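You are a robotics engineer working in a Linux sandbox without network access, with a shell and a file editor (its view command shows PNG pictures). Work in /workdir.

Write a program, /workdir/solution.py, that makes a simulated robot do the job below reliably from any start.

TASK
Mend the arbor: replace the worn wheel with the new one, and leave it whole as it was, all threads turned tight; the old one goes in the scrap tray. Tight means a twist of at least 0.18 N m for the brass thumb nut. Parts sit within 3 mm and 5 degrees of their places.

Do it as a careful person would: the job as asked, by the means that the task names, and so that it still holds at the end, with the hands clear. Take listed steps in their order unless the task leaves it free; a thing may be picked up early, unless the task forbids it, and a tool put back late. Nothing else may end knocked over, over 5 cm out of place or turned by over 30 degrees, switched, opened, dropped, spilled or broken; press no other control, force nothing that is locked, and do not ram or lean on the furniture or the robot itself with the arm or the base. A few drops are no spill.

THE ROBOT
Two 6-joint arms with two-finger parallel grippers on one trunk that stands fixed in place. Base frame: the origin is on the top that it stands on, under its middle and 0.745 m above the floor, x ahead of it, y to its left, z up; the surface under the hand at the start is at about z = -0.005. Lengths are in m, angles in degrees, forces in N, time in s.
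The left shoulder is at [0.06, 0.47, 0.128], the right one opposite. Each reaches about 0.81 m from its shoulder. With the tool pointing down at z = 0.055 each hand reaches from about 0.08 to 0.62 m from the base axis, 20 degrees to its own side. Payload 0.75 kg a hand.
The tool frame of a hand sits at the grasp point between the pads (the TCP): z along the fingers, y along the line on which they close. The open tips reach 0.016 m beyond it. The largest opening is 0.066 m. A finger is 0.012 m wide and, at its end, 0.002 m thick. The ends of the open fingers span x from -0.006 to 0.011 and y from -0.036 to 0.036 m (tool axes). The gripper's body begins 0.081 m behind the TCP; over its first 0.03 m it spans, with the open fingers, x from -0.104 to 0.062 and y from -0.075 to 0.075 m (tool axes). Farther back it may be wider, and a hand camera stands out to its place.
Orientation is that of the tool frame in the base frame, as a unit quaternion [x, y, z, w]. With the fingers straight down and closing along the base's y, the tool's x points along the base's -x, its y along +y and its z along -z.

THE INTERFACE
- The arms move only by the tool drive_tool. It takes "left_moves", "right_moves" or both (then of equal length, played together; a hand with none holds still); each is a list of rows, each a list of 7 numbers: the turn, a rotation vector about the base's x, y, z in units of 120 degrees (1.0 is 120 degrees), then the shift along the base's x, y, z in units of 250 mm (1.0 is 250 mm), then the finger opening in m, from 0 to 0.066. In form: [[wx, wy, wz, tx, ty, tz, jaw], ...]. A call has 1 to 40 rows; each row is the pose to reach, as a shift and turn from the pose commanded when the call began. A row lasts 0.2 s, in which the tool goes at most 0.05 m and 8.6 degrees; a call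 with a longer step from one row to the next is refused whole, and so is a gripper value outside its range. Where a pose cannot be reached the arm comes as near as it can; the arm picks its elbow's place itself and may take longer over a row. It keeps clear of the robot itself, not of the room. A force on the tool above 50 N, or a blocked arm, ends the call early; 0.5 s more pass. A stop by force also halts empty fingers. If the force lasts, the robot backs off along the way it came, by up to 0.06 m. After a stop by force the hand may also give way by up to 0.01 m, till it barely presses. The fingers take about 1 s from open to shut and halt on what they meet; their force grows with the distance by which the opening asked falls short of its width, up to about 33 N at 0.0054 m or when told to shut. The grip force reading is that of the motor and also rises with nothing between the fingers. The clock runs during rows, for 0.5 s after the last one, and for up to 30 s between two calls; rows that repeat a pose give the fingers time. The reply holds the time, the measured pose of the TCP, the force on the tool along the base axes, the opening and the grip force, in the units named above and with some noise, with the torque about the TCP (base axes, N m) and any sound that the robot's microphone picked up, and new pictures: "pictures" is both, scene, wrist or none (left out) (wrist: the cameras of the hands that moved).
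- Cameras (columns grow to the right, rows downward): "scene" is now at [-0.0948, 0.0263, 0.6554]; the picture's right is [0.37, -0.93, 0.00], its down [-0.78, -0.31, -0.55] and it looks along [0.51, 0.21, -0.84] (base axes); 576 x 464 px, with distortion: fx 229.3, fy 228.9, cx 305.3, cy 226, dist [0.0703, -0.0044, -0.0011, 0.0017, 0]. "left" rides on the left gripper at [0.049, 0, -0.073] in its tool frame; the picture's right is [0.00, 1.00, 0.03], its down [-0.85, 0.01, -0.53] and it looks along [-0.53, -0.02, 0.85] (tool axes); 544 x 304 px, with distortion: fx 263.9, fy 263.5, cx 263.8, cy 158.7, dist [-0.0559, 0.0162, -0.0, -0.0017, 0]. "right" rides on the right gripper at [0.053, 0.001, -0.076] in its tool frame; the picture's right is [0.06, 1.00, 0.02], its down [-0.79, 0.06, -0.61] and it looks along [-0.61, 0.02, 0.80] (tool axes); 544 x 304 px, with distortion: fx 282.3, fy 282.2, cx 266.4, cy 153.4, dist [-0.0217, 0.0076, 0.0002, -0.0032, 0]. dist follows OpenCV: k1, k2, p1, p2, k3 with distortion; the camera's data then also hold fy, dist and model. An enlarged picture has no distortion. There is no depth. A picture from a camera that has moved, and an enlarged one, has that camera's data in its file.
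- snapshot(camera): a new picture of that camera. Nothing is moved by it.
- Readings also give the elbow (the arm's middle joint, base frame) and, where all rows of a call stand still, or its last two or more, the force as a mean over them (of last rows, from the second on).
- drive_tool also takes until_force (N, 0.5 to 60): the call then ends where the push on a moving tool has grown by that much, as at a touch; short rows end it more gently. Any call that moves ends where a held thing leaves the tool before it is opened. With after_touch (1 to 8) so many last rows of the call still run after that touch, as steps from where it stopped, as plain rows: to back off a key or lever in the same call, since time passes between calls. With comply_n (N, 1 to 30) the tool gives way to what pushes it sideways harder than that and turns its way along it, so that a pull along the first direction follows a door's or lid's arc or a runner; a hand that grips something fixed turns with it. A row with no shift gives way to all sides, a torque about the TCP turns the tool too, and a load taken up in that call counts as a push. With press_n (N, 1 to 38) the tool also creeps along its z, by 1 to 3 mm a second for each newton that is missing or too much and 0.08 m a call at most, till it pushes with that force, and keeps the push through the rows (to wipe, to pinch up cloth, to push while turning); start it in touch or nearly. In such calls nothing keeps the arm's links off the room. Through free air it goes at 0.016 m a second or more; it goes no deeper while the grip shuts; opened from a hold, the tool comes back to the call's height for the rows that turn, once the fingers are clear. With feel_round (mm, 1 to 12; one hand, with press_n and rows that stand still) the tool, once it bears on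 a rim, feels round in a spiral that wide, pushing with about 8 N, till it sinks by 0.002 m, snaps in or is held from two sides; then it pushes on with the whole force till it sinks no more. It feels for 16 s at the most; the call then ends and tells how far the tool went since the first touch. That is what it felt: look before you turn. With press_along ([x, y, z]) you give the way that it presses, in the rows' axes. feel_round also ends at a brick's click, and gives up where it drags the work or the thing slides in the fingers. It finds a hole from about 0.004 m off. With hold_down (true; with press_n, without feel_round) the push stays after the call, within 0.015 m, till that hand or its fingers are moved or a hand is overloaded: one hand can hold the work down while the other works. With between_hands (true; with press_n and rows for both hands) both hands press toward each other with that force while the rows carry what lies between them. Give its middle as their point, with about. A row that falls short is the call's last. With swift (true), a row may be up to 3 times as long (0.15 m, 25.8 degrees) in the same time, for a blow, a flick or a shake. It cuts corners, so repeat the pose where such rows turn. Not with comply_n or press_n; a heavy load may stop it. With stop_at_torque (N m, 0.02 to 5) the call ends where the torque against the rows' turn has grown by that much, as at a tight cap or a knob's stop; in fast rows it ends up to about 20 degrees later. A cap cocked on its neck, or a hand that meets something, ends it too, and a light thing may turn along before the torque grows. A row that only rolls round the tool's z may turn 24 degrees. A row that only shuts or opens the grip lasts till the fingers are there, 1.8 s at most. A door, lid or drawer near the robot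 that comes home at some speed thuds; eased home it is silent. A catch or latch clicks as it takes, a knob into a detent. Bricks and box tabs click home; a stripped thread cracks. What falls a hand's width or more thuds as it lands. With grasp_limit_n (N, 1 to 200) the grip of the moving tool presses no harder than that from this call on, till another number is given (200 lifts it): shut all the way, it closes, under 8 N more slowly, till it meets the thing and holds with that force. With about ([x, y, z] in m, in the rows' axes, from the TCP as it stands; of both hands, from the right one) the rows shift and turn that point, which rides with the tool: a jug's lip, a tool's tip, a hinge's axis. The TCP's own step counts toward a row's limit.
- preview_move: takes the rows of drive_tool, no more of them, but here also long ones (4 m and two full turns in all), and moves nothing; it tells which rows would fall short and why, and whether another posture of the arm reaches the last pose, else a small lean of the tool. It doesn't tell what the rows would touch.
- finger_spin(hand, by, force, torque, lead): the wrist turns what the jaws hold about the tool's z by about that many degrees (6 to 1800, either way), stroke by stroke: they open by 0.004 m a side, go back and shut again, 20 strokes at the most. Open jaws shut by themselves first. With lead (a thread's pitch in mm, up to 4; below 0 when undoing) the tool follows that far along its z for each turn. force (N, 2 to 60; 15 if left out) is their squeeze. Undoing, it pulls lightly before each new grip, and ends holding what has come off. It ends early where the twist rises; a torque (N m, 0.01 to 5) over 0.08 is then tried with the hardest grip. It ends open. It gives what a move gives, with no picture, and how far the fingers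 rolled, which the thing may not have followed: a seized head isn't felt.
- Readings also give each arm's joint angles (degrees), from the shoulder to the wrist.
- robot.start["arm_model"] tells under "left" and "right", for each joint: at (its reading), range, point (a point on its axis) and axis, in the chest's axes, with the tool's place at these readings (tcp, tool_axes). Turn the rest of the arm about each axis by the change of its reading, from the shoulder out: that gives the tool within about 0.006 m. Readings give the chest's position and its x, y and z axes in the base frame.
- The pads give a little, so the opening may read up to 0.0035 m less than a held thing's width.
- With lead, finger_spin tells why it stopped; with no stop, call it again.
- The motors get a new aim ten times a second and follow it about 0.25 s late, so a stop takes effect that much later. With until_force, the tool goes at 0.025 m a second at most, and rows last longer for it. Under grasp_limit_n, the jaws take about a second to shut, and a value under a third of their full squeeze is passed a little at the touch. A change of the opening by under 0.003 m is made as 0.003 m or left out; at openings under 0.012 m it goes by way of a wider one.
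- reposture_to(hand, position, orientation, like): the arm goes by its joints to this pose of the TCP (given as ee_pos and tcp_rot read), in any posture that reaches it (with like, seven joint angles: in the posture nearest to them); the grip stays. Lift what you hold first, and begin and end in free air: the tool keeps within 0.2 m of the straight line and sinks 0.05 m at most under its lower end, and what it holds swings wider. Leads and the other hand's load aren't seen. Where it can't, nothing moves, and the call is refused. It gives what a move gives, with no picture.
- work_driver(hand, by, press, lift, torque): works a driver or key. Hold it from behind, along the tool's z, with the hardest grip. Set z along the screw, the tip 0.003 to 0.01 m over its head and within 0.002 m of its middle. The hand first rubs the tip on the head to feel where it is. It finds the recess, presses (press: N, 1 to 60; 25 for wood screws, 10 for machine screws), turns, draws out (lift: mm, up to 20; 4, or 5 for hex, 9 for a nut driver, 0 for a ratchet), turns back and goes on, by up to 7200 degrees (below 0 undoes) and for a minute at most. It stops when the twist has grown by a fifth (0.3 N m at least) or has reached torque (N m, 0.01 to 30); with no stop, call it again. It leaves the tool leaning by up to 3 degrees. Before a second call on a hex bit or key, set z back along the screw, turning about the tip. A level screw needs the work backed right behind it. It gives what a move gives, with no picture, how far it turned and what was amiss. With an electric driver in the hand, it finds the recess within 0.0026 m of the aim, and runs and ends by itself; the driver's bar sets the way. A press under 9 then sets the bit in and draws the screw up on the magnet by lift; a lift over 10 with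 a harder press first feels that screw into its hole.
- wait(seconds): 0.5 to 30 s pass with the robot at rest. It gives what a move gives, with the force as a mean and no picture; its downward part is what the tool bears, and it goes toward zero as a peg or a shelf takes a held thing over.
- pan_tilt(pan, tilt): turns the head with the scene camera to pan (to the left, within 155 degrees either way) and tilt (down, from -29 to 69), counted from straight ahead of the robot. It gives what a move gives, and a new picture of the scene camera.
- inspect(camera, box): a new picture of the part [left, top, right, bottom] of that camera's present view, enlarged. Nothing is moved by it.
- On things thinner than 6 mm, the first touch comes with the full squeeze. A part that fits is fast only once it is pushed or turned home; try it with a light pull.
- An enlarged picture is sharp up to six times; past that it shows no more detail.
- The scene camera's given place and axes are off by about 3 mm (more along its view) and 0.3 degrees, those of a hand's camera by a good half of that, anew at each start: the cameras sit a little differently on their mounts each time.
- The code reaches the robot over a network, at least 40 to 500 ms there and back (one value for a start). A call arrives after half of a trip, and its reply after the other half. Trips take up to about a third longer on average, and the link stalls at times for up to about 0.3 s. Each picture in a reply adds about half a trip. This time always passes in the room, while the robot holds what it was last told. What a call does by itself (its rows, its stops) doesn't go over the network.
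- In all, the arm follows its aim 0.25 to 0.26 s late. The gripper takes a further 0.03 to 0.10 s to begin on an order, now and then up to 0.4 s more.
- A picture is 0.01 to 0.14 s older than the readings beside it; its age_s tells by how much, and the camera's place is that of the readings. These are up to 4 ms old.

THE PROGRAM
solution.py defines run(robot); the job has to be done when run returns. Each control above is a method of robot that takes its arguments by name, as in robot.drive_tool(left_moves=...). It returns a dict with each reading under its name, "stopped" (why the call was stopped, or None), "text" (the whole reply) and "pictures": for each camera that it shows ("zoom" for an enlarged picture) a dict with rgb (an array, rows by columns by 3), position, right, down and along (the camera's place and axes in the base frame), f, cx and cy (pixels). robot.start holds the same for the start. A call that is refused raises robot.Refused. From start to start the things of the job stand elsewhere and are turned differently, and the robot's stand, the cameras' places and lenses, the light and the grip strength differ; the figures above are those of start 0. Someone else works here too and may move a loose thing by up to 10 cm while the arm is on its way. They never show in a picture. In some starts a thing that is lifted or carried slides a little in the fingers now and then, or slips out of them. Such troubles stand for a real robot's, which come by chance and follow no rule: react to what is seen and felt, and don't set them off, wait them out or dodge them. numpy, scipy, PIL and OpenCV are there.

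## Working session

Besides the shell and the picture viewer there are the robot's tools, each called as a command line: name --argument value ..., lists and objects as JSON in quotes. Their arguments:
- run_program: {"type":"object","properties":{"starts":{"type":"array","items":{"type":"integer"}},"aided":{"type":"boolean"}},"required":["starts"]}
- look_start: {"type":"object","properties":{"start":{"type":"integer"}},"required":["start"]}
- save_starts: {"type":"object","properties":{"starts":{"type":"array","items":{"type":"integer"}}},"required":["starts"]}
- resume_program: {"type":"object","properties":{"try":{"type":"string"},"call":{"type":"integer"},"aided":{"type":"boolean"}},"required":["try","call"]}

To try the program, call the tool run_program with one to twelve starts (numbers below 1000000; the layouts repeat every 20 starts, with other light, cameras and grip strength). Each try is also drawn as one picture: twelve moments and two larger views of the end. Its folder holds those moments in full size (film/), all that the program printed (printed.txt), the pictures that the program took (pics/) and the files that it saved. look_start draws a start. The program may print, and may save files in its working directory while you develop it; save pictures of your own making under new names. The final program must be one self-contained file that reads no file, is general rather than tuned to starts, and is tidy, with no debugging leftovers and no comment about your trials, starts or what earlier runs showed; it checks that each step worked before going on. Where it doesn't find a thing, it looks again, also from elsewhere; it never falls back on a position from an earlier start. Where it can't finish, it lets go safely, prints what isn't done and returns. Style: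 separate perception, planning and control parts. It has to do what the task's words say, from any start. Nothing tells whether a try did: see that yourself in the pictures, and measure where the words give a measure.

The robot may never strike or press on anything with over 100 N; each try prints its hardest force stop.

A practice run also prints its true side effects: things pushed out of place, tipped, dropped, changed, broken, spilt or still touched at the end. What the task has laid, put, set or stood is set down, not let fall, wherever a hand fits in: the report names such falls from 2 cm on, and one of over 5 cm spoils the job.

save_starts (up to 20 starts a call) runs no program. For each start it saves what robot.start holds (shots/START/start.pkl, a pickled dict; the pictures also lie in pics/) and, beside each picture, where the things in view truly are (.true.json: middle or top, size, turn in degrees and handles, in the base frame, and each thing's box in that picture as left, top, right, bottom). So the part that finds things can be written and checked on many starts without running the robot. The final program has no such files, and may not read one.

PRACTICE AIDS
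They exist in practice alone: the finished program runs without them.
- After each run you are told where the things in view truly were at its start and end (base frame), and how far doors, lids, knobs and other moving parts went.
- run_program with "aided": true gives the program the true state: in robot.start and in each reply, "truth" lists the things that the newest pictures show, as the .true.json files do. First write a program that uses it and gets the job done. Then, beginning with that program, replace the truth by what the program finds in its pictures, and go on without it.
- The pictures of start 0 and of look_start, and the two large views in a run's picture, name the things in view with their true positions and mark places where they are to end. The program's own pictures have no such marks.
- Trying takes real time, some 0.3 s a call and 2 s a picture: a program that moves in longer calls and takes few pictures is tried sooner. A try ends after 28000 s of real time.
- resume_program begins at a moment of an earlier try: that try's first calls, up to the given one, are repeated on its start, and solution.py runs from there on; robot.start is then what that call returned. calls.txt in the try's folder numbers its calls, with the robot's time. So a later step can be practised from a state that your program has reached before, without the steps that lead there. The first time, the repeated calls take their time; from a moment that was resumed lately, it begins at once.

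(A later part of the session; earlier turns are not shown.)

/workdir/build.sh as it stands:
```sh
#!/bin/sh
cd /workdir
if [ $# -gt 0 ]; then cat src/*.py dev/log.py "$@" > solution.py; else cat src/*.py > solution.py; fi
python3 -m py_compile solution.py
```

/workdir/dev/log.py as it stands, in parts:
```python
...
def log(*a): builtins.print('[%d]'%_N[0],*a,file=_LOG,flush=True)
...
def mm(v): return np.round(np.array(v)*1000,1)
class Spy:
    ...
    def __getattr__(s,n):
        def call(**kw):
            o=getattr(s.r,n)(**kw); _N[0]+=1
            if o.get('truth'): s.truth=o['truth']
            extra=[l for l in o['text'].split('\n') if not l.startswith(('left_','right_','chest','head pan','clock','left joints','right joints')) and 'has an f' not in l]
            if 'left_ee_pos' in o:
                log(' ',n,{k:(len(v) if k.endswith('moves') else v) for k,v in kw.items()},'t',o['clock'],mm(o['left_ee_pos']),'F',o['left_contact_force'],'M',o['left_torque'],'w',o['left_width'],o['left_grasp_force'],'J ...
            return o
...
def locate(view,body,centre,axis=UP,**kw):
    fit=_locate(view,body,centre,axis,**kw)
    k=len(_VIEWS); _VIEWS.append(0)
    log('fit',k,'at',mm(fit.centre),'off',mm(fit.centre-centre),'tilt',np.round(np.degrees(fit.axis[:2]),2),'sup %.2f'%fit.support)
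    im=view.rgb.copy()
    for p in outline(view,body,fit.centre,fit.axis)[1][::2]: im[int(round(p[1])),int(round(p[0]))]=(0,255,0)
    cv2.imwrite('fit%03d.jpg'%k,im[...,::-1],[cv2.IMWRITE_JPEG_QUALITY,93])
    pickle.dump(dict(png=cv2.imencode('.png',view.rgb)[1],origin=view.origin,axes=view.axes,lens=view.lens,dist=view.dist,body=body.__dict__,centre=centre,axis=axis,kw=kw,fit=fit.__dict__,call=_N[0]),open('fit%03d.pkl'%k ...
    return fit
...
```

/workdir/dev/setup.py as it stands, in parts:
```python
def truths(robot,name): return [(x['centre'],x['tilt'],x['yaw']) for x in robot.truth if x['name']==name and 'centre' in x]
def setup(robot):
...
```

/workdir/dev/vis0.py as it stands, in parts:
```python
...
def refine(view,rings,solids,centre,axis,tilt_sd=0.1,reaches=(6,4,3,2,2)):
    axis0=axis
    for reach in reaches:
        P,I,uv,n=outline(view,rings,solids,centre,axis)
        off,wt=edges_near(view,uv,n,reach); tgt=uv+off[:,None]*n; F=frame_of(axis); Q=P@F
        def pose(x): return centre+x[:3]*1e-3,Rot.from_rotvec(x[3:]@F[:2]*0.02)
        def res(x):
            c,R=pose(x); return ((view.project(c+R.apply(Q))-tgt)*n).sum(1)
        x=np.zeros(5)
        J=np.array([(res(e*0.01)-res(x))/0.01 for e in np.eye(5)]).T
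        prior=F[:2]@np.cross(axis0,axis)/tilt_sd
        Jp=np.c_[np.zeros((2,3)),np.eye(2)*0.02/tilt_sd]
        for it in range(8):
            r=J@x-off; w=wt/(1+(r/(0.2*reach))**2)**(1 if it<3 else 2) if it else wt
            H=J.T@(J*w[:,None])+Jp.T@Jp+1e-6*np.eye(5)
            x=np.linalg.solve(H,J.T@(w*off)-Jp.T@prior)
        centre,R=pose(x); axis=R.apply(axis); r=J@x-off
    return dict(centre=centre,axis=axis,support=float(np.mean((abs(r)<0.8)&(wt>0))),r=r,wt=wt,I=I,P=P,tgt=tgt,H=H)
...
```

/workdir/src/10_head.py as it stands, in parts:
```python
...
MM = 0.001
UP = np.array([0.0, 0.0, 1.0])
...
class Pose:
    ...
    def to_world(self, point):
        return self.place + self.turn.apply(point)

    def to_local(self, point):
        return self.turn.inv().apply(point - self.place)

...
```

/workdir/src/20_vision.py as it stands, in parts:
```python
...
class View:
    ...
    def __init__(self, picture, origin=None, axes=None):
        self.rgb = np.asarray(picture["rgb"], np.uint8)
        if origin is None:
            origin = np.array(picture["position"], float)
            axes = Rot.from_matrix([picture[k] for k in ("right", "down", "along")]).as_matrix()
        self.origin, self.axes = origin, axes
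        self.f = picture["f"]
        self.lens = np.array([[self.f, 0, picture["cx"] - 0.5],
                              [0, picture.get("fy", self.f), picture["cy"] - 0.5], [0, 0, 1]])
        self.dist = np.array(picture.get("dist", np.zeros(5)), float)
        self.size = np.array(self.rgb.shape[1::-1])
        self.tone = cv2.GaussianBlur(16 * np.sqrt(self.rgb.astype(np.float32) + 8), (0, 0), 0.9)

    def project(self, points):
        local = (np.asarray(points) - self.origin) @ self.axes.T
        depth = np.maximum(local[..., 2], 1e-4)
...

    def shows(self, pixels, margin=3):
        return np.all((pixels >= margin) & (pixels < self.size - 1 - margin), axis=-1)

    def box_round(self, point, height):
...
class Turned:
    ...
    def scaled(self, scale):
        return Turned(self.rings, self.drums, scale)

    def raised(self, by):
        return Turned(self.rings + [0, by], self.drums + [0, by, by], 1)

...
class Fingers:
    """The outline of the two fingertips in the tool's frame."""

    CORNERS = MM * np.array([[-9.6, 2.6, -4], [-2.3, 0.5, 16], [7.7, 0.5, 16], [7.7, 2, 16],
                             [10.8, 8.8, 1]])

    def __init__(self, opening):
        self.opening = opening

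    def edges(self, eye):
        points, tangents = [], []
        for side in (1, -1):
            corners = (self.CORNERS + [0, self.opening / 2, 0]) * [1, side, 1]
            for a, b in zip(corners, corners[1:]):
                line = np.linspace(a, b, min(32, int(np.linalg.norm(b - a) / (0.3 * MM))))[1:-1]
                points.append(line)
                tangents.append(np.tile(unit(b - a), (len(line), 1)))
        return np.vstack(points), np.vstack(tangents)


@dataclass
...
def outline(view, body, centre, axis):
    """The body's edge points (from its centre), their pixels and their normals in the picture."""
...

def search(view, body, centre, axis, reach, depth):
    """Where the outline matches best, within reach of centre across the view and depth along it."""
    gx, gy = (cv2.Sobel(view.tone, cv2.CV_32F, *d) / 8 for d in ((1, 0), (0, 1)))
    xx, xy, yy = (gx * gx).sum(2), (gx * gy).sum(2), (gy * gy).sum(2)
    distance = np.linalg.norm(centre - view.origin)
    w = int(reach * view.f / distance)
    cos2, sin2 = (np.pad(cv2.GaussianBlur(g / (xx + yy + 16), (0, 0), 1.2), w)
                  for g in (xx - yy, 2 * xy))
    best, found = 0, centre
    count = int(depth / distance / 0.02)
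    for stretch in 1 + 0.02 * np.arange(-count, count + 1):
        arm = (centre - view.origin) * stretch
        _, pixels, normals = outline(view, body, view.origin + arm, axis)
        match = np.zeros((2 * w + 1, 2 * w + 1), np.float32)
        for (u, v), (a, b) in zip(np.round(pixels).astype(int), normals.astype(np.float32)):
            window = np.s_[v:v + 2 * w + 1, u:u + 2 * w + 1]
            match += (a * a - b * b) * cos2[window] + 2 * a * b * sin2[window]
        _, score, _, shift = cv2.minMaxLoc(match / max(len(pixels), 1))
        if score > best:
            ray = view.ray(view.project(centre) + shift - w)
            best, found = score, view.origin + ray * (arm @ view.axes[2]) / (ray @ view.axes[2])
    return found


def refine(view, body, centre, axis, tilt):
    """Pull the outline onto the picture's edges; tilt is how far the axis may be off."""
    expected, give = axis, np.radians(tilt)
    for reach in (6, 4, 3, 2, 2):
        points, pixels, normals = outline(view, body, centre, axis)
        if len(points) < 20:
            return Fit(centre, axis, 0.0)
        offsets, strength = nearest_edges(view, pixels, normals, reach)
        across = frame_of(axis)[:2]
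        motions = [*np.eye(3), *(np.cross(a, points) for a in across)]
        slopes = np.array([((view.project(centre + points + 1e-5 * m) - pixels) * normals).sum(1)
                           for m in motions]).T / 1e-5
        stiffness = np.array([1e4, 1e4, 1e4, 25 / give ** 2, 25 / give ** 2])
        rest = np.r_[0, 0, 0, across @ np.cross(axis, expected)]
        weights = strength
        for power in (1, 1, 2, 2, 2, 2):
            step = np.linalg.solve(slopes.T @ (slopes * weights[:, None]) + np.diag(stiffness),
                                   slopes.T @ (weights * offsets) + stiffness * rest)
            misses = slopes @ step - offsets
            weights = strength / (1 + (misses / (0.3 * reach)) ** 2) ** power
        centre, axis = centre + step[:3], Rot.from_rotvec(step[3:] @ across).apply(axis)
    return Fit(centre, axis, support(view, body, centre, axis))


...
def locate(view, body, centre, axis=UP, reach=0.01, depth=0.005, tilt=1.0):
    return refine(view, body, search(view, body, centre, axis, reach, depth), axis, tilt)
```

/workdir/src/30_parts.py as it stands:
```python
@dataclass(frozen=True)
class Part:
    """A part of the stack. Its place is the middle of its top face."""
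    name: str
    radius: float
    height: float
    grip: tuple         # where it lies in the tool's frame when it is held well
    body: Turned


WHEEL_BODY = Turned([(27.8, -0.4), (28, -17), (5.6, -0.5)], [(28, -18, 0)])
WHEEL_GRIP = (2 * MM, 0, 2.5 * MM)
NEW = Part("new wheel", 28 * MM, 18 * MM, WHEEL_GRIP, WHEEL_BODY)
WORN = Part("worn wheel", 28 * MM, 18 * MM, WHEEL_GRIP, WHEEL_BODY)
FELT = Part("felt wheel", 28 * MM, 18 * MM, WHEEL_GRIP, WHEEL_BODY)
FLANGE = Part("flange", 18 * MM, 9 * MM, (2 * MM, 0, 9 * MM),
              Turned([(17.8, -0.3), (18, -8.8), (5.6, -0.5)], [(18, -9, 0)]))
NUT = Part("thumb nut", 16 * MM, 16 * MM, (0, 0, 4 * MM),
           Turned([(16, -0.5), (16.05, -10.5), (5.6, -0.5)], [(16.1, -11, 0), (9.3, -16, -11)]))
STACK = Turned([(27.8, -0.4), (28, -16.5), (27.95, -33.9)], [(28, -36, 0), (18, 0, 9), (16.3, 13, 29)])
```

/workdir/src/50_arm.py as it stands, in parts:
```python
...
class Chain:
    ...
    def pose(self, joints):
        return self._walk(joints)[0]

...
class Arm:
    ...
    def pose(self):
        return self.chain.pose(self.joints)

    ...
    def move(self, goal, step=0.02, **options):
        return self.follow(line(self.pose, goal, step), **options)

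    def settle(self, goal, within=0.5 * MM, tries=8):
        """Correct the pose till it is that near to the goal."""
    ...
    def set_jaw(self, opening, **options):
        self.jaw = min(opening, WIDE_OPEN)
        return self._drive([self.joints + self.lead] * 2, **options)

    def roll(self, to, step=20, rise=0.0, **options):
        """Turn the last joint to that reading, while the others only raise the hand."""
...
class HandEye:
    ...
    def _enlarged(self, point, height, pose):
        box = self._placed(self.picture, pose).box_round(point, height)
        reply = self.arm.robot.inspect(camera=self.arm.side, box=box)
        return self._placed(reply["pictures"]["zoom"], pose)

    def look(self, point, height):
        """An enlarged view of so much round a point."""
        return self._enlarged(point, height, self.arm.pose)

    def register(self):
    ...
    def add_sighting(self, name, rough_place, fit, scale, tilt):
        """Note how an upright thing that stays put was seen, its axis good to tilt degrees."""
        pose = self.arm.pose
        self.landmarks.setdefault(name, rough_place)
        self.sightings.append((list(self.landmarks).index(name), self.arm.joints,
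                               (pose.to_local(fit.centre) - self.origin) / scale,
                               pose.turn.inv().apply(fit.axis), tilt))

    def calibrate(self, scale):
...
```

View /tmp/m.png

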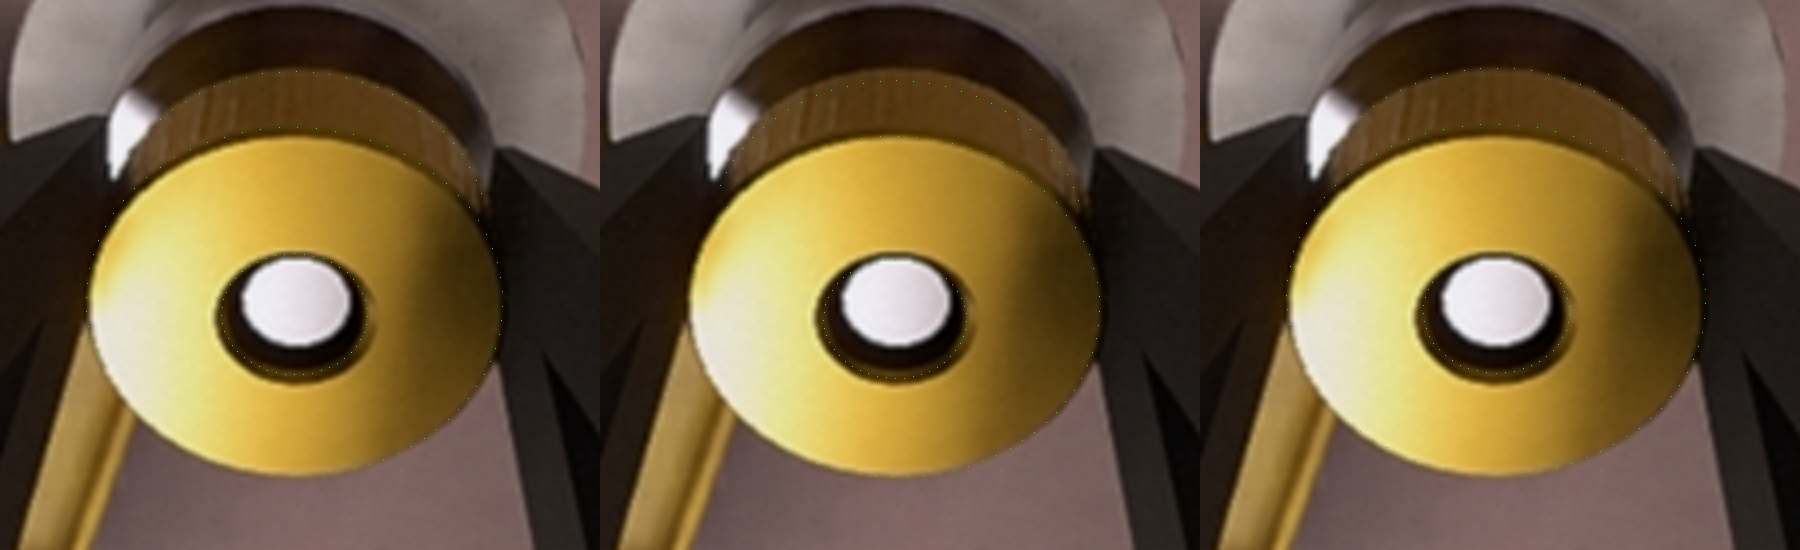

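```bash
cd /workdir && python3 - <<'E'
p='src/20_vision.py'; s=open(p).read()
s=s.replace('''(0, 0), 0.9)

    def project''','''(0, 0), 0.9)
        self.clear = np.ones(self.rgb.shape[:2], np.uint8)

    def project''')
s=s.replace('''    def shows(self, pixels, margin=3):
        return np.all((pixels >= margin) & (pixels < self.size - 1 - margin), axis=-1)
''','''    def hide(self, corners):
        """Note that a convex thing with these corners is in front of all else."""
        hull = cv2.convexHull(np.clip(self.project(corners), -9999, 9999).astype(np.int32))
        cv2.fillConvexPoly(self.clear, hull, 0)
        cv2.polylines(self.clear, [hull], True, 0, 7)

    def shows(self, pixels, margin=3):
        u, v = np.moveaxis(np.clip(pixels, 0, self.size - 1).astype(int), -1, 0)
        inside = np.all((pixels >= margin) & (pixels < self.size - 1 - margin), axis=-1)
        return inside & (self.clear[v, u] > 0)
''')
s=s.replace('''        self.opening = opening

    def edges(self, eye):
        points, tangents = [], []
        for side in (1, -1):
            corners = (self.CORNERS + [0, self.opening / 2, 0]) * [1, side, 1]
            for a, b in zip(corners, corners[1:]):
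''','''        self.opening = opening

    def both(self, corners):
        return [(corners + [0, self.opening / 2, 0]) * [1, side, 1] for side in (1, -1)]

    def hulls(self):
        return self.both(np.vstack([self.CORNERS, self.ROOT]))

    def edges(self, eye):
        points, tangents = [], []
        for corners in self.both(self.CORNERS):
            for a, b in zip(corners, corners[1:]):
''')
s=s.replace('''                             [10.8, 8.8, 1]])
''','''                             [10.8, 8.8, 1]])
    ROOT = MM * np.array([[-24, 7, -44], [-24, 29, -44], [20, 7, -44], [20, 29, -44]])
''')
a=s.index('def search('); b=s.index('def refine(')
s=s[:a]+'''def search(view, body, centre, axis, reach, depth, count=3):
    """The places where the outline matches best, within reach across the view and depth along it."""
    gx, gy = (cv2.Sobel(view.tone, cv2.CV_32F, *d) / 8 for d in ((1, 0), (0, 1)))
    xx, xy, yy = (gx * gx).sum(2), (gx * gy).sum(2), (gy * gy).sum(2)
    distance = np.linalg.norm(centre - view.origin)
    w = int(reach * view.f / distance)
    cos2, sin2 = (np.pad(cv2.GaussianBlur(g / (xx + yy + 16), (0, 0), 1.2) * view.clear, w)
                  for g in (xx - yy, 2 * xy))
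    peaks, steps = [], int(depth / distance / 0.02)
    for stretch in 1 + 0.02 * np.arange(-steps, steps + 1):
        arm = (centre - view.origin) * stretch
        _, pixels, normals = outline(view, body, view.origin + arm, axis)
        match = np.zeros((2 * w + 1, 2 * w + 1), np.float32)
        for (u, v), (a, b) in zip(np.round(pixels).astype(int), normals.astype(np.float32)):
            window = np.s_[v:v + 2 * w + 1, u:u + 2 * w + 1]
            match += (a * a - b * b) * cos2[window] + 2 * a * b * sin2[window]
        for _ in range(2):
            _, score, _, shift = cv2.minMaxLoc(match / max(len(pixels), 1))
            cv2.circle(match, shift, 4, 0, -1)
            ray = view.ray(view.project(centre) + shift - w)
            peaks.append((score, view.origin + ray * (arm @ view.axes[2]) / (ray @ view.axes[2])))
    return [place for _, place in sorted(peaks, key=lambda peak: -peak[0])[:count]]


'''+s[b:]
s=s.replace("def refine(view, body, centre, axis, tilt):","def refine(view, body, centre, axis, tilt, reaches):").replace("for reach in (6, 4, 3, 2, 2):","for reach in reaches:")
s=s.replace('''    return refine(view, body, search(view, body, centre, axis, reach, depth), axis, tilt)
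''','''    """The best fit of a body near where it is expected."""
    return max((refine(view, body, place, axis, tilt, reaches)
                for place in search(view, body, centre, axis, reach, depth)
                for reaches in ((3, 2, 2), (6, 4, 3, 2, 2))), key=lambda fit: fit.support)
''')
open(p,'w').write(s)
p='src/50_arm.py'; s=open(p).read()
s=s.replace('''        return self._enlarged(point, height, self.arm.pose)
''','''        pose = self.arm.pose
        view = self._enlarged(point, height, pose)
        for hull in Fingers(self.arm.width).hulls():
            view.hide(pose.to_world(hull))
        return view
''')
open(p,'w').write(s)
p='src/30_parts.py'; s=open(p).read()
s=s.replace("[(16, -0.5), (16.05, -10.5), (5.6, -0.5)]","[(15.5, 0), (16.05, -10.5), (6.0, 0)]")
open(p,'w').write(s)
p='dev/log.py'; s=open(p).read()
s=s.replace("dict(png=cv2.imencode('.png',view.rgb)[1],","dict(png=cv2.imencode('.png',view.rgb)[1],clear=cv2.imencode('.png',view.clear)[1],")
s=s.replace("'STOP '+str(o['stopped']) if o['stopped'] else '',*extra)","'STOP '+str(o['stopped'])[:90] if o['stopped'] else '',*[e[:150] for e in extra if not e.startswith('stopped')])")
s=s.replace("log(' ',n,{k:(len(v) if k.endswith('moves') else v) for k,v in kw.items()},","log(' ',n.replace('drive_tool','d'),*[(len(v) if k.endswith('moves') else '%s=%s'%(k,v)) for k,v in kw.items()],")
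open(p,'w').write(s)
E
cat > dev/e9.py <<'E'
def run(robot):
    robot=Spy(robot)
    T,arm,eye,s,top,new,over,yaw0=setup(robot)
    def see(p,tilt=0.2):
        v=eye.look(p-0.012*UP,0.095)
        f=locate(v,NUT.body.scaled(s),p,tilt=tilt)
        g=locate(v,STACK.scaled(s),top,tilt=tilt,reach=0.005)
        log('   SEE gap/s',mm((f.centre-g.centre)/s),'%.2f %.2f'%(f.support,g.support),'local',mm(arm.pose.to_local(f.centre)),truths(robot,'brass thumb nut'),truths(robot,'arbor shaft')); assert f.support>0.5
        return f.centre
    def at(p):
        x=arm.pose.turn.apply([-1,0,0]); return over(p,np.degrees(np.arctan2(x[1],x[0])),NUT.grip)
    p=see(top+0.027*s*UP)
    arm.jaw=0.046
    arm.move(at(p).raised(0.025))
    zs=[]
    for i in range(18):
        arm.roll(-160)
        g=at(np.r_[top[:2],p[2]]); arm.settle(g,1.0*MM)
        arm.set_jaw(0,grasp_limit_n=33 if i==0 else 15)
        arm.roll(160,step=16)
        p=see(p); zs.append(p[2])
        if i>1 and zs[-1]-zs[-3]<0.001: break
        arm.set_jaw(0.046)
    arm.move(arm.pose.raised(0.008),step=0.002,free=False)
    see(p+0.005*UP)
E
./build.sh dev/setup.py dev/e9.py
```

```text
(no output)
```

run_program --starts '[1,6]' --aided true

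```text
start 1: the program ran to its end; ended at 172 s after 118 calls; force stops 0; side effects: arbor nut is still touched; picture: runs/013_start1/film.png
truly, at the start (base frame, m): new wheel middle [0.115, 0.278, 0.007], turned 16.0 degrees; felt wheel middle [0.244, 0.149, 0.08], turned -86.0 degrees; clamping flange middle [0.244, 0.149, 0.093], turned -86.0 degrees; brass thumb nut middle [0.244, 0.149, 0.109], turned -90.0 degrees; worn wheel middle [0.244, 0.149, 0.063], turned -86.0 degrees; scrap tray top [0.305, 0.254, 0.002], turned 86.0 degrees; gear shifter middle [0.32, -0.414, 0.006], turned -89.0 degrees; brass bell middle [0.427, -0.399, 0.019], turned -143.0 degrees; blue bar end middle [0.235, -0.329, 0.011], turned -110.0 degrees; lock ring middle [0.328, -0.315, 0.004], turned -45.0 degrees; scrap tray middle [0.305, 0.254, 0.011], turned -94.0 degrees; arbor leaflet middle [0.545, 0.285, 0.128], turned -84.0 degrees; brake lever middle [0.409, -0.199, 0.053], turned -52.0 degrees; lock ring middle [0.333, -0.188, 0.004], turned -97.0 degrees; handlebar leaflet middle [0.594, -0.245, 0.128], turned -86.0 degrees
truly, at the end (base frame, m): new wheel middle [0.115, 0.278, 0.007], turned 16.0 degrees; felt wheel middle [0.244, 0.15, 0.08], turned -86.0 degrees; clamping flange middle [0.244, 0.15, 0.093], turned -86.0 degrees; brass thumb nut middle [0.243, 0.152, 0.123], turned -102.0 degrees; worn wheel middle [0.244, 0.15, 0.063], turned -86.0 degrees; scrap tray top [0.305, 0.254, 0.002], turned 86.0 degrees; arbor shaft middle [0.244, 0.15, 0.06], turned -86.0 degrees; scrap tray middle [0.305, 0.254, 0.011], turned -94.0 degrees; rubber grip middle [0.313, -0.002, 0.048], turned -74.0 degrees; end plug middle [0.278,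 -0.079, 0.011], turned 86.0 degrees; gear shifter middle [0.32, -0.414, 0.006], turned -89.0 degrees; arbor leaflet middle [0.545, 0.285, 0.128], turned -84.0 degrees; brass bell middle [0.427, -0.399, 0.019], turned -143.0 degrees; blue bar end middle [0.235, -0.329, 0.011], turned -110.0 degrees; lock ring middle [0.328, -0.315, 0.004], turned -45.0 degrees; lock ring middle [0.333, -0.188, 0.004], turned -97.0 degrees

start 6: the program ran to its end; ended at 177 s after 104 calls; force stops 0; side effects: arbor nut is still touched; picture: runs/013_start6/film.png
truly, at the start (base frame, m): new wheel middle [0.156, 0.152, 0.008], turned -115.0 degrees; felt wheel middle [0.235, 0.136, 0.088], turned -82.0 degrees; clamping flange middle [0.235, 0.136, 0.102], turned -82.0 degrees; brass thumb nut middle [0.235, 0.136, 0.116], turned -82.0 degrees; worn wheel middle [0.235, 0.136, 0.069], turned -82.0 degrees; scrap tray top [0.296, 0.287, 0.003], turned -109.0 degrees; arbor leaflet middle [0.485, 0.402, 0.13], turned -74.0 degrees; scrap tray middle [0.296, 0.287, 0.013], turned 71.0 degrees; gear shifter middle [0.354, -0.465, 0.005], turned -83.0 degrees; blue bar end middle [0.214, -0.356, 0.01], turned -65.0 degrees; brass bell middle [0.412, -0.36, 0.017], turned -112.0 degrees; lock ring middle [0.264, -0.328, 0.004], turned -67.0 degrees; lock ring middle [0.275, -0.263, 0.004], turned -37.0 degrees; brake lever middle [0.457, -0.25, 0.048], turned -39.0 degrees; handlebar leaflet middle [0.607, -0.238, 0.13], turned -82.0 degrees
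truly, at the end (base frame, m): new wheel middle [0.156, 0.152, 0.008], turned -115.0 degrees; felt wheel middle [0.235, 0.135, 0.088], turned -81.0 degrees; clamping flange middle [0.235, 0.135, 0.102], turned -81.0 degrees; brass thumb nut middle [0.236, 0.135, 0.132], turned -53.0 degrees; worn wheel middle [0.235, 0.136, 0.069], turned -81.0 degrees; scrap tray top [0.296, 0.287, 0.003], turned -109.0 degrees; arbor shaft middle [0.235, 0.136, 0.066], turned -81.0 degrees; scrap tray middle [0.296, 0.287, 0.013], turned 71.0 degrees; rubber grip middle [0.337, -0.073, 0.043], turned -90.0 degrees; end plug middle [0.251, -0.098, 0.01], turned 48.0 degrees; gear shifter middle [0.354, -0.465, 0.005], turned -83.0 degrees; blue bar end middle [0.214, -0.356, 0.01], turned -65.0 degrees; brass bell middle [0.412, -0.36, 0.017], turned -112.0 degrees; lock ring middle [0.264, -0.328, 0.004], turned -67.0 degrees; arbor leaflet middle [0.485, 0.402, 0.13], turned -74.0 degrees; lock ring middle [0.275, -0.263, 0.004], turned -37.0 degrees
```

```bash
cd /workdir && for d in runs/013_start1 runs/013_start6; do grep -E 'SEE|cal ' $d/log.txt | cut -c1-200; tail -22 $d/log.txt | cut -c1-200; done
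```

```text
[3] cal 0.9638074523486088 [244.7 149.6  90.6] [ 1.6814  0.2662  0.06   -4.8899 -1.4238 -0.5084] [-2.  -1.6 -1.1]
[5] cal 0.9735066252533199 [244.3 150.4  90.5] [ 1.8141 -0.0572  0.0804 -4.7462 -0.8335  0.6166] [-1. -4. -1.]
[7] cal 0.9614179288673945 [244.4 150.2  86.8] [ 1.733   0.1632  1.4171 -4.8685 -2.5457  0.974 ] [-1.1 -3.5  1.5]
[9] cal 0.9595276772306873 [244.4 150.   87.6] [ 1.6135  0.1636  1.1337 -4.7042 -2.3999  0.9862] [-1.2 -2.9  0.9]
[11] cal 0.9599224485344927 [244.4 150.   87.9] [ 1.6326  0.1712  1.0202 -4.7295 -2.3025  1.0196] [-1.2 -2.8  0.8]
[12]    SEE gap/s [-0.2  0.5 30.1] 0.93 0.94 local [-28.5  -1.2  45.1] [([0.244, 0.149, 0.109], 0, -90.0)] [([0.244, 0.149, 0.06], 0, -86.0)]
[22]    SEE gap/s [-0.2  0.3 31.2] 0.94 0.97 local [0.4 0.1 4.8] [([0.244, 0.151, 0.11], 1, -131.0)] [([0.244, 0.15, 0.06], 1, -85.0)]
[35]    SEE gap/s [-0.2 -0.2 32.5] 0.95 0.95 local [-1.3  0.2  6.5] [([0.244, 0.15, 0.111], 0, -173.0)] [([0.244, 0.15, 0.06], 0, -85.0)]
[47]    SEE gap/s [-0.4  0.1 33.9] 0.92 0.96 local [1.2 0.1 2.5] [([0.243, 0.15, 0.113], 0, 146.0)] [([0.244, 0.15, 0.06], 0, -84.0)]
[59]    SEE gap/s [-0.3  0.2 35. ] 0.94 0.97 local [-0.9  0.1  4.1] [([0.244, 0.15, 0.114], 0, 104.0)] [([0.244, 0.15, 0.06], 0, -85.0)]
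[70]    SEE gap/s [-0.4  0.3 36.2] 0.95 0.97 local [-0.3  0.2  4.3] [([0.243, 0.15, 0.115], 1, 63.0)] [([0.244, 0.15, 0.06], 1, -84.0)]
[81]    SEE gap/s [-0.   0.7 37.2] 0.95 0.97 local [-0.6  0.   4.6] [([0.244, 0.15, 0.116], 1, 22.0)] [([0.244, 0.15, 0.06], 0, -84.0)]
[92]    SEE gap/s [ 0.1 -0.1 37.4] 0.92 0.97 local [0.3 0.1 4.4] [([0.244, 0.149, 0.116], 0, -18.0)] [([0.244, 0.149, 0.06], 0, -84.0)]
[103]    SEE gap/s [-0.7  0.5 38. ] 0.95 0.97 local [0.4 0.1 4.2] [([0.243, 0.151, 0.117], 0, -59.0)] [([0.244, 0.15, 0.06], 1, -84.0)]
[116]    SEE gap/s [-0.5  0.8 37.7] 0.93 0.95 local [0.9 0.  4. ] [([0.243, 0.151, 0.116], 0, -102.0)] [([0.243, 0.15, 0.06], 1, -85.0)]
[118]    SEE gap/s [-1.   2.1 44.1] 0.92 0.98 local [0.8 0.1 4.1] [([0.243, 0.152, 0.123], 0, -102.0)] [([0.244, 0.15, 0.06], 0, -86.0)]
[105]   d 1 t 153.9 [238.9 154.5 135. ] F [0.6, 0.4, -1.5] M [-0.07, -0.03, -0.03] w 0.0459 0.0 J6 160.4 
[106]   d 8 t 156.1 [238.9 153.4 134.4] F [2.5, -4.6, 0.5] M [0.06, 0.04, 0.0] w 0.0459 0.1 J6 10.4 
[107]   d 8 t 158.3 [236.5 155.9 134.3] F [-1.2, -0.1, -2.3] M [-0.04, -0.01, 0.09] w 0.0459 0.0 J6 -140.3 
[108]   d 1 t 159.4 [237.1 156.8 134.9] F [-1.5, 3.3, -2.2] M [-0.05, 0.0, 0.07] w 0.0459 0.2 J6 -159.3 
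[109]   d 2 t 160.4 [238.5 152.7 134.7] F [-3.3, 3.7, -1.7] M [0.04, -0.03, -0.05] w 0.0459 0.1 J6 -159.4 
[109]      goal [244.4 150.  128.5] err [-1.2  0.6  0.1] [ 0.4  0.1 -0. ]
[110]   d 1 t 161.2 [239.7 150.6 136. ] F [3.0, -5.4, 0.0] M [0.09, -0.01, 0.04] w 0.0459 0.0 J6 -159.4 
[110]      goal [244.4 150.  128.5] err [-0.2 -1.5  1.3] [-0.6  0.1  0.4]
[111]   d 1 t 162.1 [240.2 152.4 135.2] F [0.3, -1.6, 1.7] M [0.05, 0.0, 0.07] w 0.0459 0.1 J6 -159.9 
[111]      goal [244.4 150.  128.5] err [0.4 0.3 0.6] [-0.2 -0.2 -0.3]
[112]   d 2 grasp_limit_n=15 t 163.9 [239.8 153.3 133.8] F [0.4, -0.5, 1.6] M [0.03, -0.02, -0.01] w 0.0303 13.1 J6 -159.9 
[113]   d 1 t 164.7 [239.7 153.2 133.9] F [-0.4, -1.7, 1.8] M [0.06, -0.07, 0.07] w 0.0303 12.2 J6 -159.9 
[114]   d 10 t 167.3 [240.  152.2 133.7] F [2.3, -5.0, 2.4] M [0.0, 0.09, -0.07] w 0.0303 12.6 J6 -0.5 
[115]   d 10 t 170.0 [238.7 154.1 134. ] F [-1.2, 2.5, -2.1] M [-0.13, -0.09, -0.08] w 0.0303 12.8 J6 159.4 
[116] fit 24 at [243.5 151.1 124. ] off [-0.2  0.2 -0.5] tilt [0. 0.] sup 0.93
[116] fit 25 at [244.  150.3  87.8] off [-0.4  0.3 -0.1] tilt [-0.    0.01] sup 0.95
[116]    SEE gap/s [-0.5  0.8 37.7] 0.93 0.95 local [0.9 0.  4. ] [([0.243, 0.151, 0.116], 0, -102.0)] [([0.243, 0.15, 0.06], 1, -85.0)]
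[117]   d 5 t 171.9 [238.5 155.3 140.2] F [0.8, -0.8, -3.3] M [-0.09, -0.02, -0.03] w 0.0303 12.3 J6 160.0 
[117]      goal [243.4 151.9 136. ] err [-0.   1.2 -1.9] [0.3 0.1 0.6]
[118] fit 26 at [243.5 152.4 130.1] off [-0.   1.3  1.1] tilt [ 0. -0.] sup 0.92
[118] fit 27 at [244.5 150.4  87.8] off [ 0.   0.4 -0.1] tilt [-0.    0.01] sup 0.98
[118]    SEE gap/s [-1.   2.1 44.1] 0.92 0.98 local [0.8 0.1 4.1] [([0.243, 0.152, 0.123], 0, -102.0)] [([0.244, 0.15, 0.06], 0, -86.0)]
[3] cal 1.0501104499496916 [236.2 135.7  98.2] [ 1.6858 -0.4151 -0.0817 -2.5314 -2.7764  0.3159] [-3.4  0.8 -0.8]
[5] cal 1.0514976119180686 [236.3 135.6  96.7] [ 1.6874  0.0415 -0.1986 -2.513  -2.9359  1.0086] [-3.6  1.2  0.2]
[7] cal 1.0436371298990723 [236.1 135.9  95.5] [ 1.6757 -0.244   0.8145 -2.5812 -3.7337  1.0551] [-3.1  0.3  1. ]
[9] cal 1.0428138027469345 [236.1 135.8  96. ] [ 1.6603 -0.2214  0.6788 -2.5756 -3.6417  1.1059] [-3.1  0.4  0.7]
[11] cal 1.043206543809847 [236.1 135.9  96.1] [ 1.6864 -0.2905  0.6979 -2.5858 -3.6098  1.0917] [-3.1  0.3  0.6]
[12]    SEE gap/s [-0.4  0.5 27.2] 0.96 0.97 local [-28.9  -1.3  43.6] [([0.235, 0.136, 0.116], 0, -82.0)] [([0.235, 0.136, 0.066], 0, -82.0)]
[24]    SEE gap/s [ 0.1 -0.5 28.5] 0.96 0.94 local [-0.2 -0.1  5.1] [([0.236, 0.136, 0.117], 0, -124.0)] [([0.235, 0.136, 0.066], 0, -81.0)]
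[35]    SEE gap/s [-0.1 -0.3 29.8] 0.92 0.96 local [-0.7 -0.2  5.4] [([0.235, 0.136, 0.119], 0, -164.0)] [([0.235, 0.136, 0.066], 0, -81.0)]
[47]    SEE gap/s [-0.   0.1 31.3] 0.94 0.96 local [-0.7 -0.   4.4] [([0.235, 0.138, 0.12], 1, 153.0)] [([0.235, 0.137, 0.066], 1, -82.0)]
[58]    SEE gap/s [ 0.1 -0.2 32.4] 0.95 0.94 local [ 0.3 -0.3  2.9] [([0.235, 0.136, 0.122], 0, 112.0)] [([0.235, 0.136, 0.066], 0, -81.0)]
[69]    SEE gap/s [-0.1 -0.3 33.8] 0.93 0.92 local [ 0.4 -0.1  3.7] [([0.235, 0.136, 0.123], 0, 71.0)] [([0.235, 0.136, 0.066], 0, -81.0)]
[80]    SEE gap/s [ 0.2 -0.4 35.2] 0.95 0.94 local [ 0.2 -0.1  3.5] [([0.236, 0.136, 0.124], 0, 29.0)] [([0.235, 0.136, 0.066], 0, -81.0)]
[91]    SEE gap/s [-0.3  0.1 35.6] 0.94 0.94 local [ 0.4 -0.1  3.8] [([0.235, 0.136, 0.125], 0, -11.0)] [([0.235, 0.136, 0.066], 0, -81.0)]
[102]    SEE gap/s [ 0.3 -0.8 35.6] 0.93 0.94 local [-0.8 -0.1  4.4] [([0.236, 0.135, 0.125], 1, -53.0)] [([0.235, 0.136, 0.066], 0, -81.0)]
[104]    SEE gap/s [ 0.5 -0.7 42.4] 0.92 0.96 local [-0.8 -0.1  4.5] [([0.236, 0.135, 0.132], 1, -53.0)] [([0.235, 0.136, 0.066], 0, -81.0)]
[91] fit 20 at [236.4 135.8 133.1] off [-0.4  0.   0.3] tilt [-0.  0.] sup 0.94
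[91] fit 21 at [236.7 135.6  96.1] off [ 0.6 -0.3 -0.1] tilt [-0.    0.01] sup 0.94
[91]    SEE gap/s [-0.3  0.1 35.6] 0.94 0.94 local [ 0.4 -0.1  3.8] [([0.235, 0.136, 0.125], 0, -11.0)] [([0.235, 0.136, 0.066], 0, -81.0)]
[92]   d 2 t 157.1 [235.6 144.6 138.7] F [-1.7, 3.3, -0.8] M [0.03, 0.01, -0.07] w 0.046 0.0 J6 160.0 
[93]   d 1 t 158.1 [235.8 144.3 138.7] F [-0.2, -0.2, -0.5] M [0.09, 0.01, -0.07] w 0.046 0.0 J6 160.0 
[94]   d 8 t 160.6 [236.7 143.9 138.6] F [-1.0, -2.3, -0.9] M [-0.06, 0.02, 0.07] w 0.046 0.1 J6 10.5 
[95]   d 8 t 163.2 [235.3 144.  138.7] F [-1.8, 1.9, -1.8] M [-0.05, -0.01, 0.08] w 0.046 0.0 J6 -140.8 
[96]   d 1 t 164.3 [235.3 144.5 138.7] F [-2.4, 3.6, -2.0] M [-0.1, -0.03, 0.02] w 0.046 0.1 J6 -159.2 
[97]   d 1 t 165.4 [237.4 145.2 138.5] F [1.9, -2.1, 0.1] M [0.02, 0.03, -0.06] w 0.046 0.1 J6 -158.9 
[97]      goal [236.1 135.9 137.1] err [ 0.7  0.7 -0.2] [0.2 0.3 0.1]
[98]   d 2 grasp_limit_n=15 t 167.4 [237.6 144.7 138.9] F [0.3, -2.2, -0.9] M [0.0, -0.09, 0.04] w 0.0334 14.6 J6 -158.8 
[99]   d 1 t 168.5 [237.5 144.7 138.9] F [-0.8, 2.0, 0.3] M [0.02, -0.05, -0.01] w 0.0334 14.8 J6 -158.8 
[100]   d 10 t 171.4 [237.3 145.2 139.3] F [-2.0, 3.3, 0.1] M [-0.02, -0.07, -0.06] w 0.0334 14.7 J6 0.4 
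[101]   d 10 t 174.2 [237.4 143.1 139.2] F [0.6, -0.5, -0.3] M [0.03, 0.07, -0.03] w 0.0334 15.5 J6 159.5 
[102] fit 22 at [236.6 135.2 133.3] off [ 0.3 -0.6  0.2] tilt [0. 0.] sup 0.93
[102] fit 23 at [236.3 136.   96.2] off [0.2 0.1 0.1] tilt [-0.  0.] sup 0.94
[102]    SEE gap/s [ 0.3 -0.8 35.6] 0.93 0.94 local [-0.8 -0.1  4.4] [([0.236, 0.135, 0.125], 1, -53.0)] [([0.235, 0.136, 0.066], 0, -81.0)]
[103]   d 5 t 176.7 [237.7 142.5 146.1] F [-0.4, 0.2, -3.7] M [-0.05, -0.08, -0.05] w 0.0334 15.6 J6 159.8 
[103]      goal [236.6 134.5 145.8] err [ 0.3 -0.6 -1.1] [-0.   0.1  0.4]
[104] fit 24 at [237.  134.6 140.1] off [ 0.3 -0.6  1.8] tilt [0. 0.] sup 0.92
[104] fit 25 at [236.4 135.3  95.9] off [ 0.3 -0.6 -0.3] tilt [-0. -0.] sup 0.96
[104]    SEE gap/s [ 0.5 -0.7 42.4] 0.92 0.96 local [-0.8 -0.1  4.5] [([0.236, 0.135, 0.132], 1, -53.0)] [([0.235, 0.136, 0.066], 0, -81.0)]
```

save_starts --starts '[20,21,22,23,24,25,26,27,28,29,30,31,32,33,34,35,36,37,38,39]'

```text
shots/20: start.pkl, pics/000_scene.true.json, pics/000_right.true.json, pics/000_left.true.json
shots/21: start.pkl, pics/000_scene.true.json, pics/000_right.true.json, pics/000_left.true.json
shots/22: start.pkl, pics/000_scene.true.json, pics/000_right.true.json, pics/000_left.true.json
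shots/23: start.pkl, pics/000_scene.true.json, pics/000_right.true.json, pics/000_left.true.json
shots/24: start.pkl, pics/000_scene.true.json, pics/000_right.true.json, pics/000_left.true.json
shots/25: start.pkl, pics/000_scene.true.json, pics/000_right.true.json, pics/000_left.true.json
shots/26: start.pkl, pics/000_scene.true.json, pics/000_right.true.json, pics/000_left.true.json
shots/27: start.pkl, pics/000_scene.true.json, pics/000_right.true.json, pics/000_left.true.json
shots/28: start.pkl, pics/000_scene.true.json, pics/000_right.true.json, pics/000_left.true.json
shots/29: start.pkl, pics/000_scene.true.json, pics/000_right.true.json, pics/000_left.true.json
shots/30: start.pkl, pics/000_scene.true.json, pics/000_right.true.json, pics/000_left.true.json
shots/31: start.pkl, pics/000_scene.true.json, pics/000_right.true.json, pics/000_left.true.json
shots/32: start.pkl, pics/000_scene.true.json, pics/000_right.true.json, pics/000_left.true.json
shots/33: start.pkl, pics/000_scene.true.json, pics/000_right.true.json, pics/000_left.true.json
shots/34: start.pkl, pics/000_scene.true.json, pics/000_right.true.json, pics/000_left.true.json
shots/35: start.pkl, pics/000_scene.true.json, pics/000_right.true.json, pics/000_left.true.json
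shots/36: start.pkl, pics/000_scene.true.json, pics/000_right.true.json, pics/000_left.true.json
shots/37: start.pkl, pics/000_scene.true.json, pics/000_right.true.json, pics/000_left.true.json
shots/38: start.pkl, pics/000_scene.true.json, pics/000_right.true.json, pics/000_left.true.json
shots/39: start.pkl, pics/000_scene.true.json, pics/000_right.true.json, pics/000_left.true.json
```

save_starts --starts '[40,41,42,43,44,45,46,47,48,49,50,51,52,53,54,55,56,57,58,59]'

```text
shots/40: start.pkl, pics/000_scene.true.json, pics/000_right.true.json, pics/000_left.true.json
shots/41: start.pkl, pics/000_scene.true.json, pics/000_right.true.json, pics/000_left.true.json
shots/42: start.pkl, pics/000_scene.true.json, pics/000_right.true.json, pics/000_left.true.json
shots/43: start.pkl, pics/000_scene.true.json, pics/000_right.true.json, pics/000_left.true.json
shots/44: start.pkl, pics/000_scene.true.json, pics/000_right.true.json, pics/000_left.true.json
shots/45: start.pkl, pics/000_scene.true.json, pics/000_right.true.json, pics/000_left.true.json
shots/46: start.pkl, pics/000_scene.true.json, pics/000_right.true.json, pics/000_left.true.json
shots/47: start.pkl, pics/000_scene.true.json, pics/000_right.true.json, pics/000_left.true.json
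shots/48: start.pkl, pics/000_scene.true.json, pics/000_right.true.json, pics/000_left.true.json
shots/49: start.pkl, pics/000_scene.true.json, pics/000_right.true.json, pics/000_left.true.json
shots/50: start.pkl, pics/000_scene.true.json, pics/000_right.true.json, pics/000_left.true.json
shots/51: start.pkl, pics/000_scene.true.json, pics/000_right.true.json, pics/000_left.true.json
shots/52: start.pkl, pics/000_scene.true.json, pics/000_right.true.json, pics/000_left.true.json
shots/53: start.pkl, pics/000_scene.true.json, pics/000_right.true.json, pics/000_left.true.json
shots/54: start.pkl, pics/000_scene.true.json, pics/000_right.true.json, pics/000_left.true.json
shots/55: start.pkl, pics/000_scene.true.json, pics/000_right.true.json, pics/000_left.true.json
shots/56: start.pkl, pics/000_scene.true.json, pics/000_right.true.json, pics/000_left.true.json
shots/57: start.pkl, pics/000_scene.true.json, pics/000_right.true.json, pics/000_left.true.json
shots/58: start.pkl, pics/000_scene.true.json, pics/000_right.true.json, pics/000_left.true.json
shots/59: start.pkl, pics/000_scene.true.json, pics/000_right.true.json, pics/000_left.true.json
```

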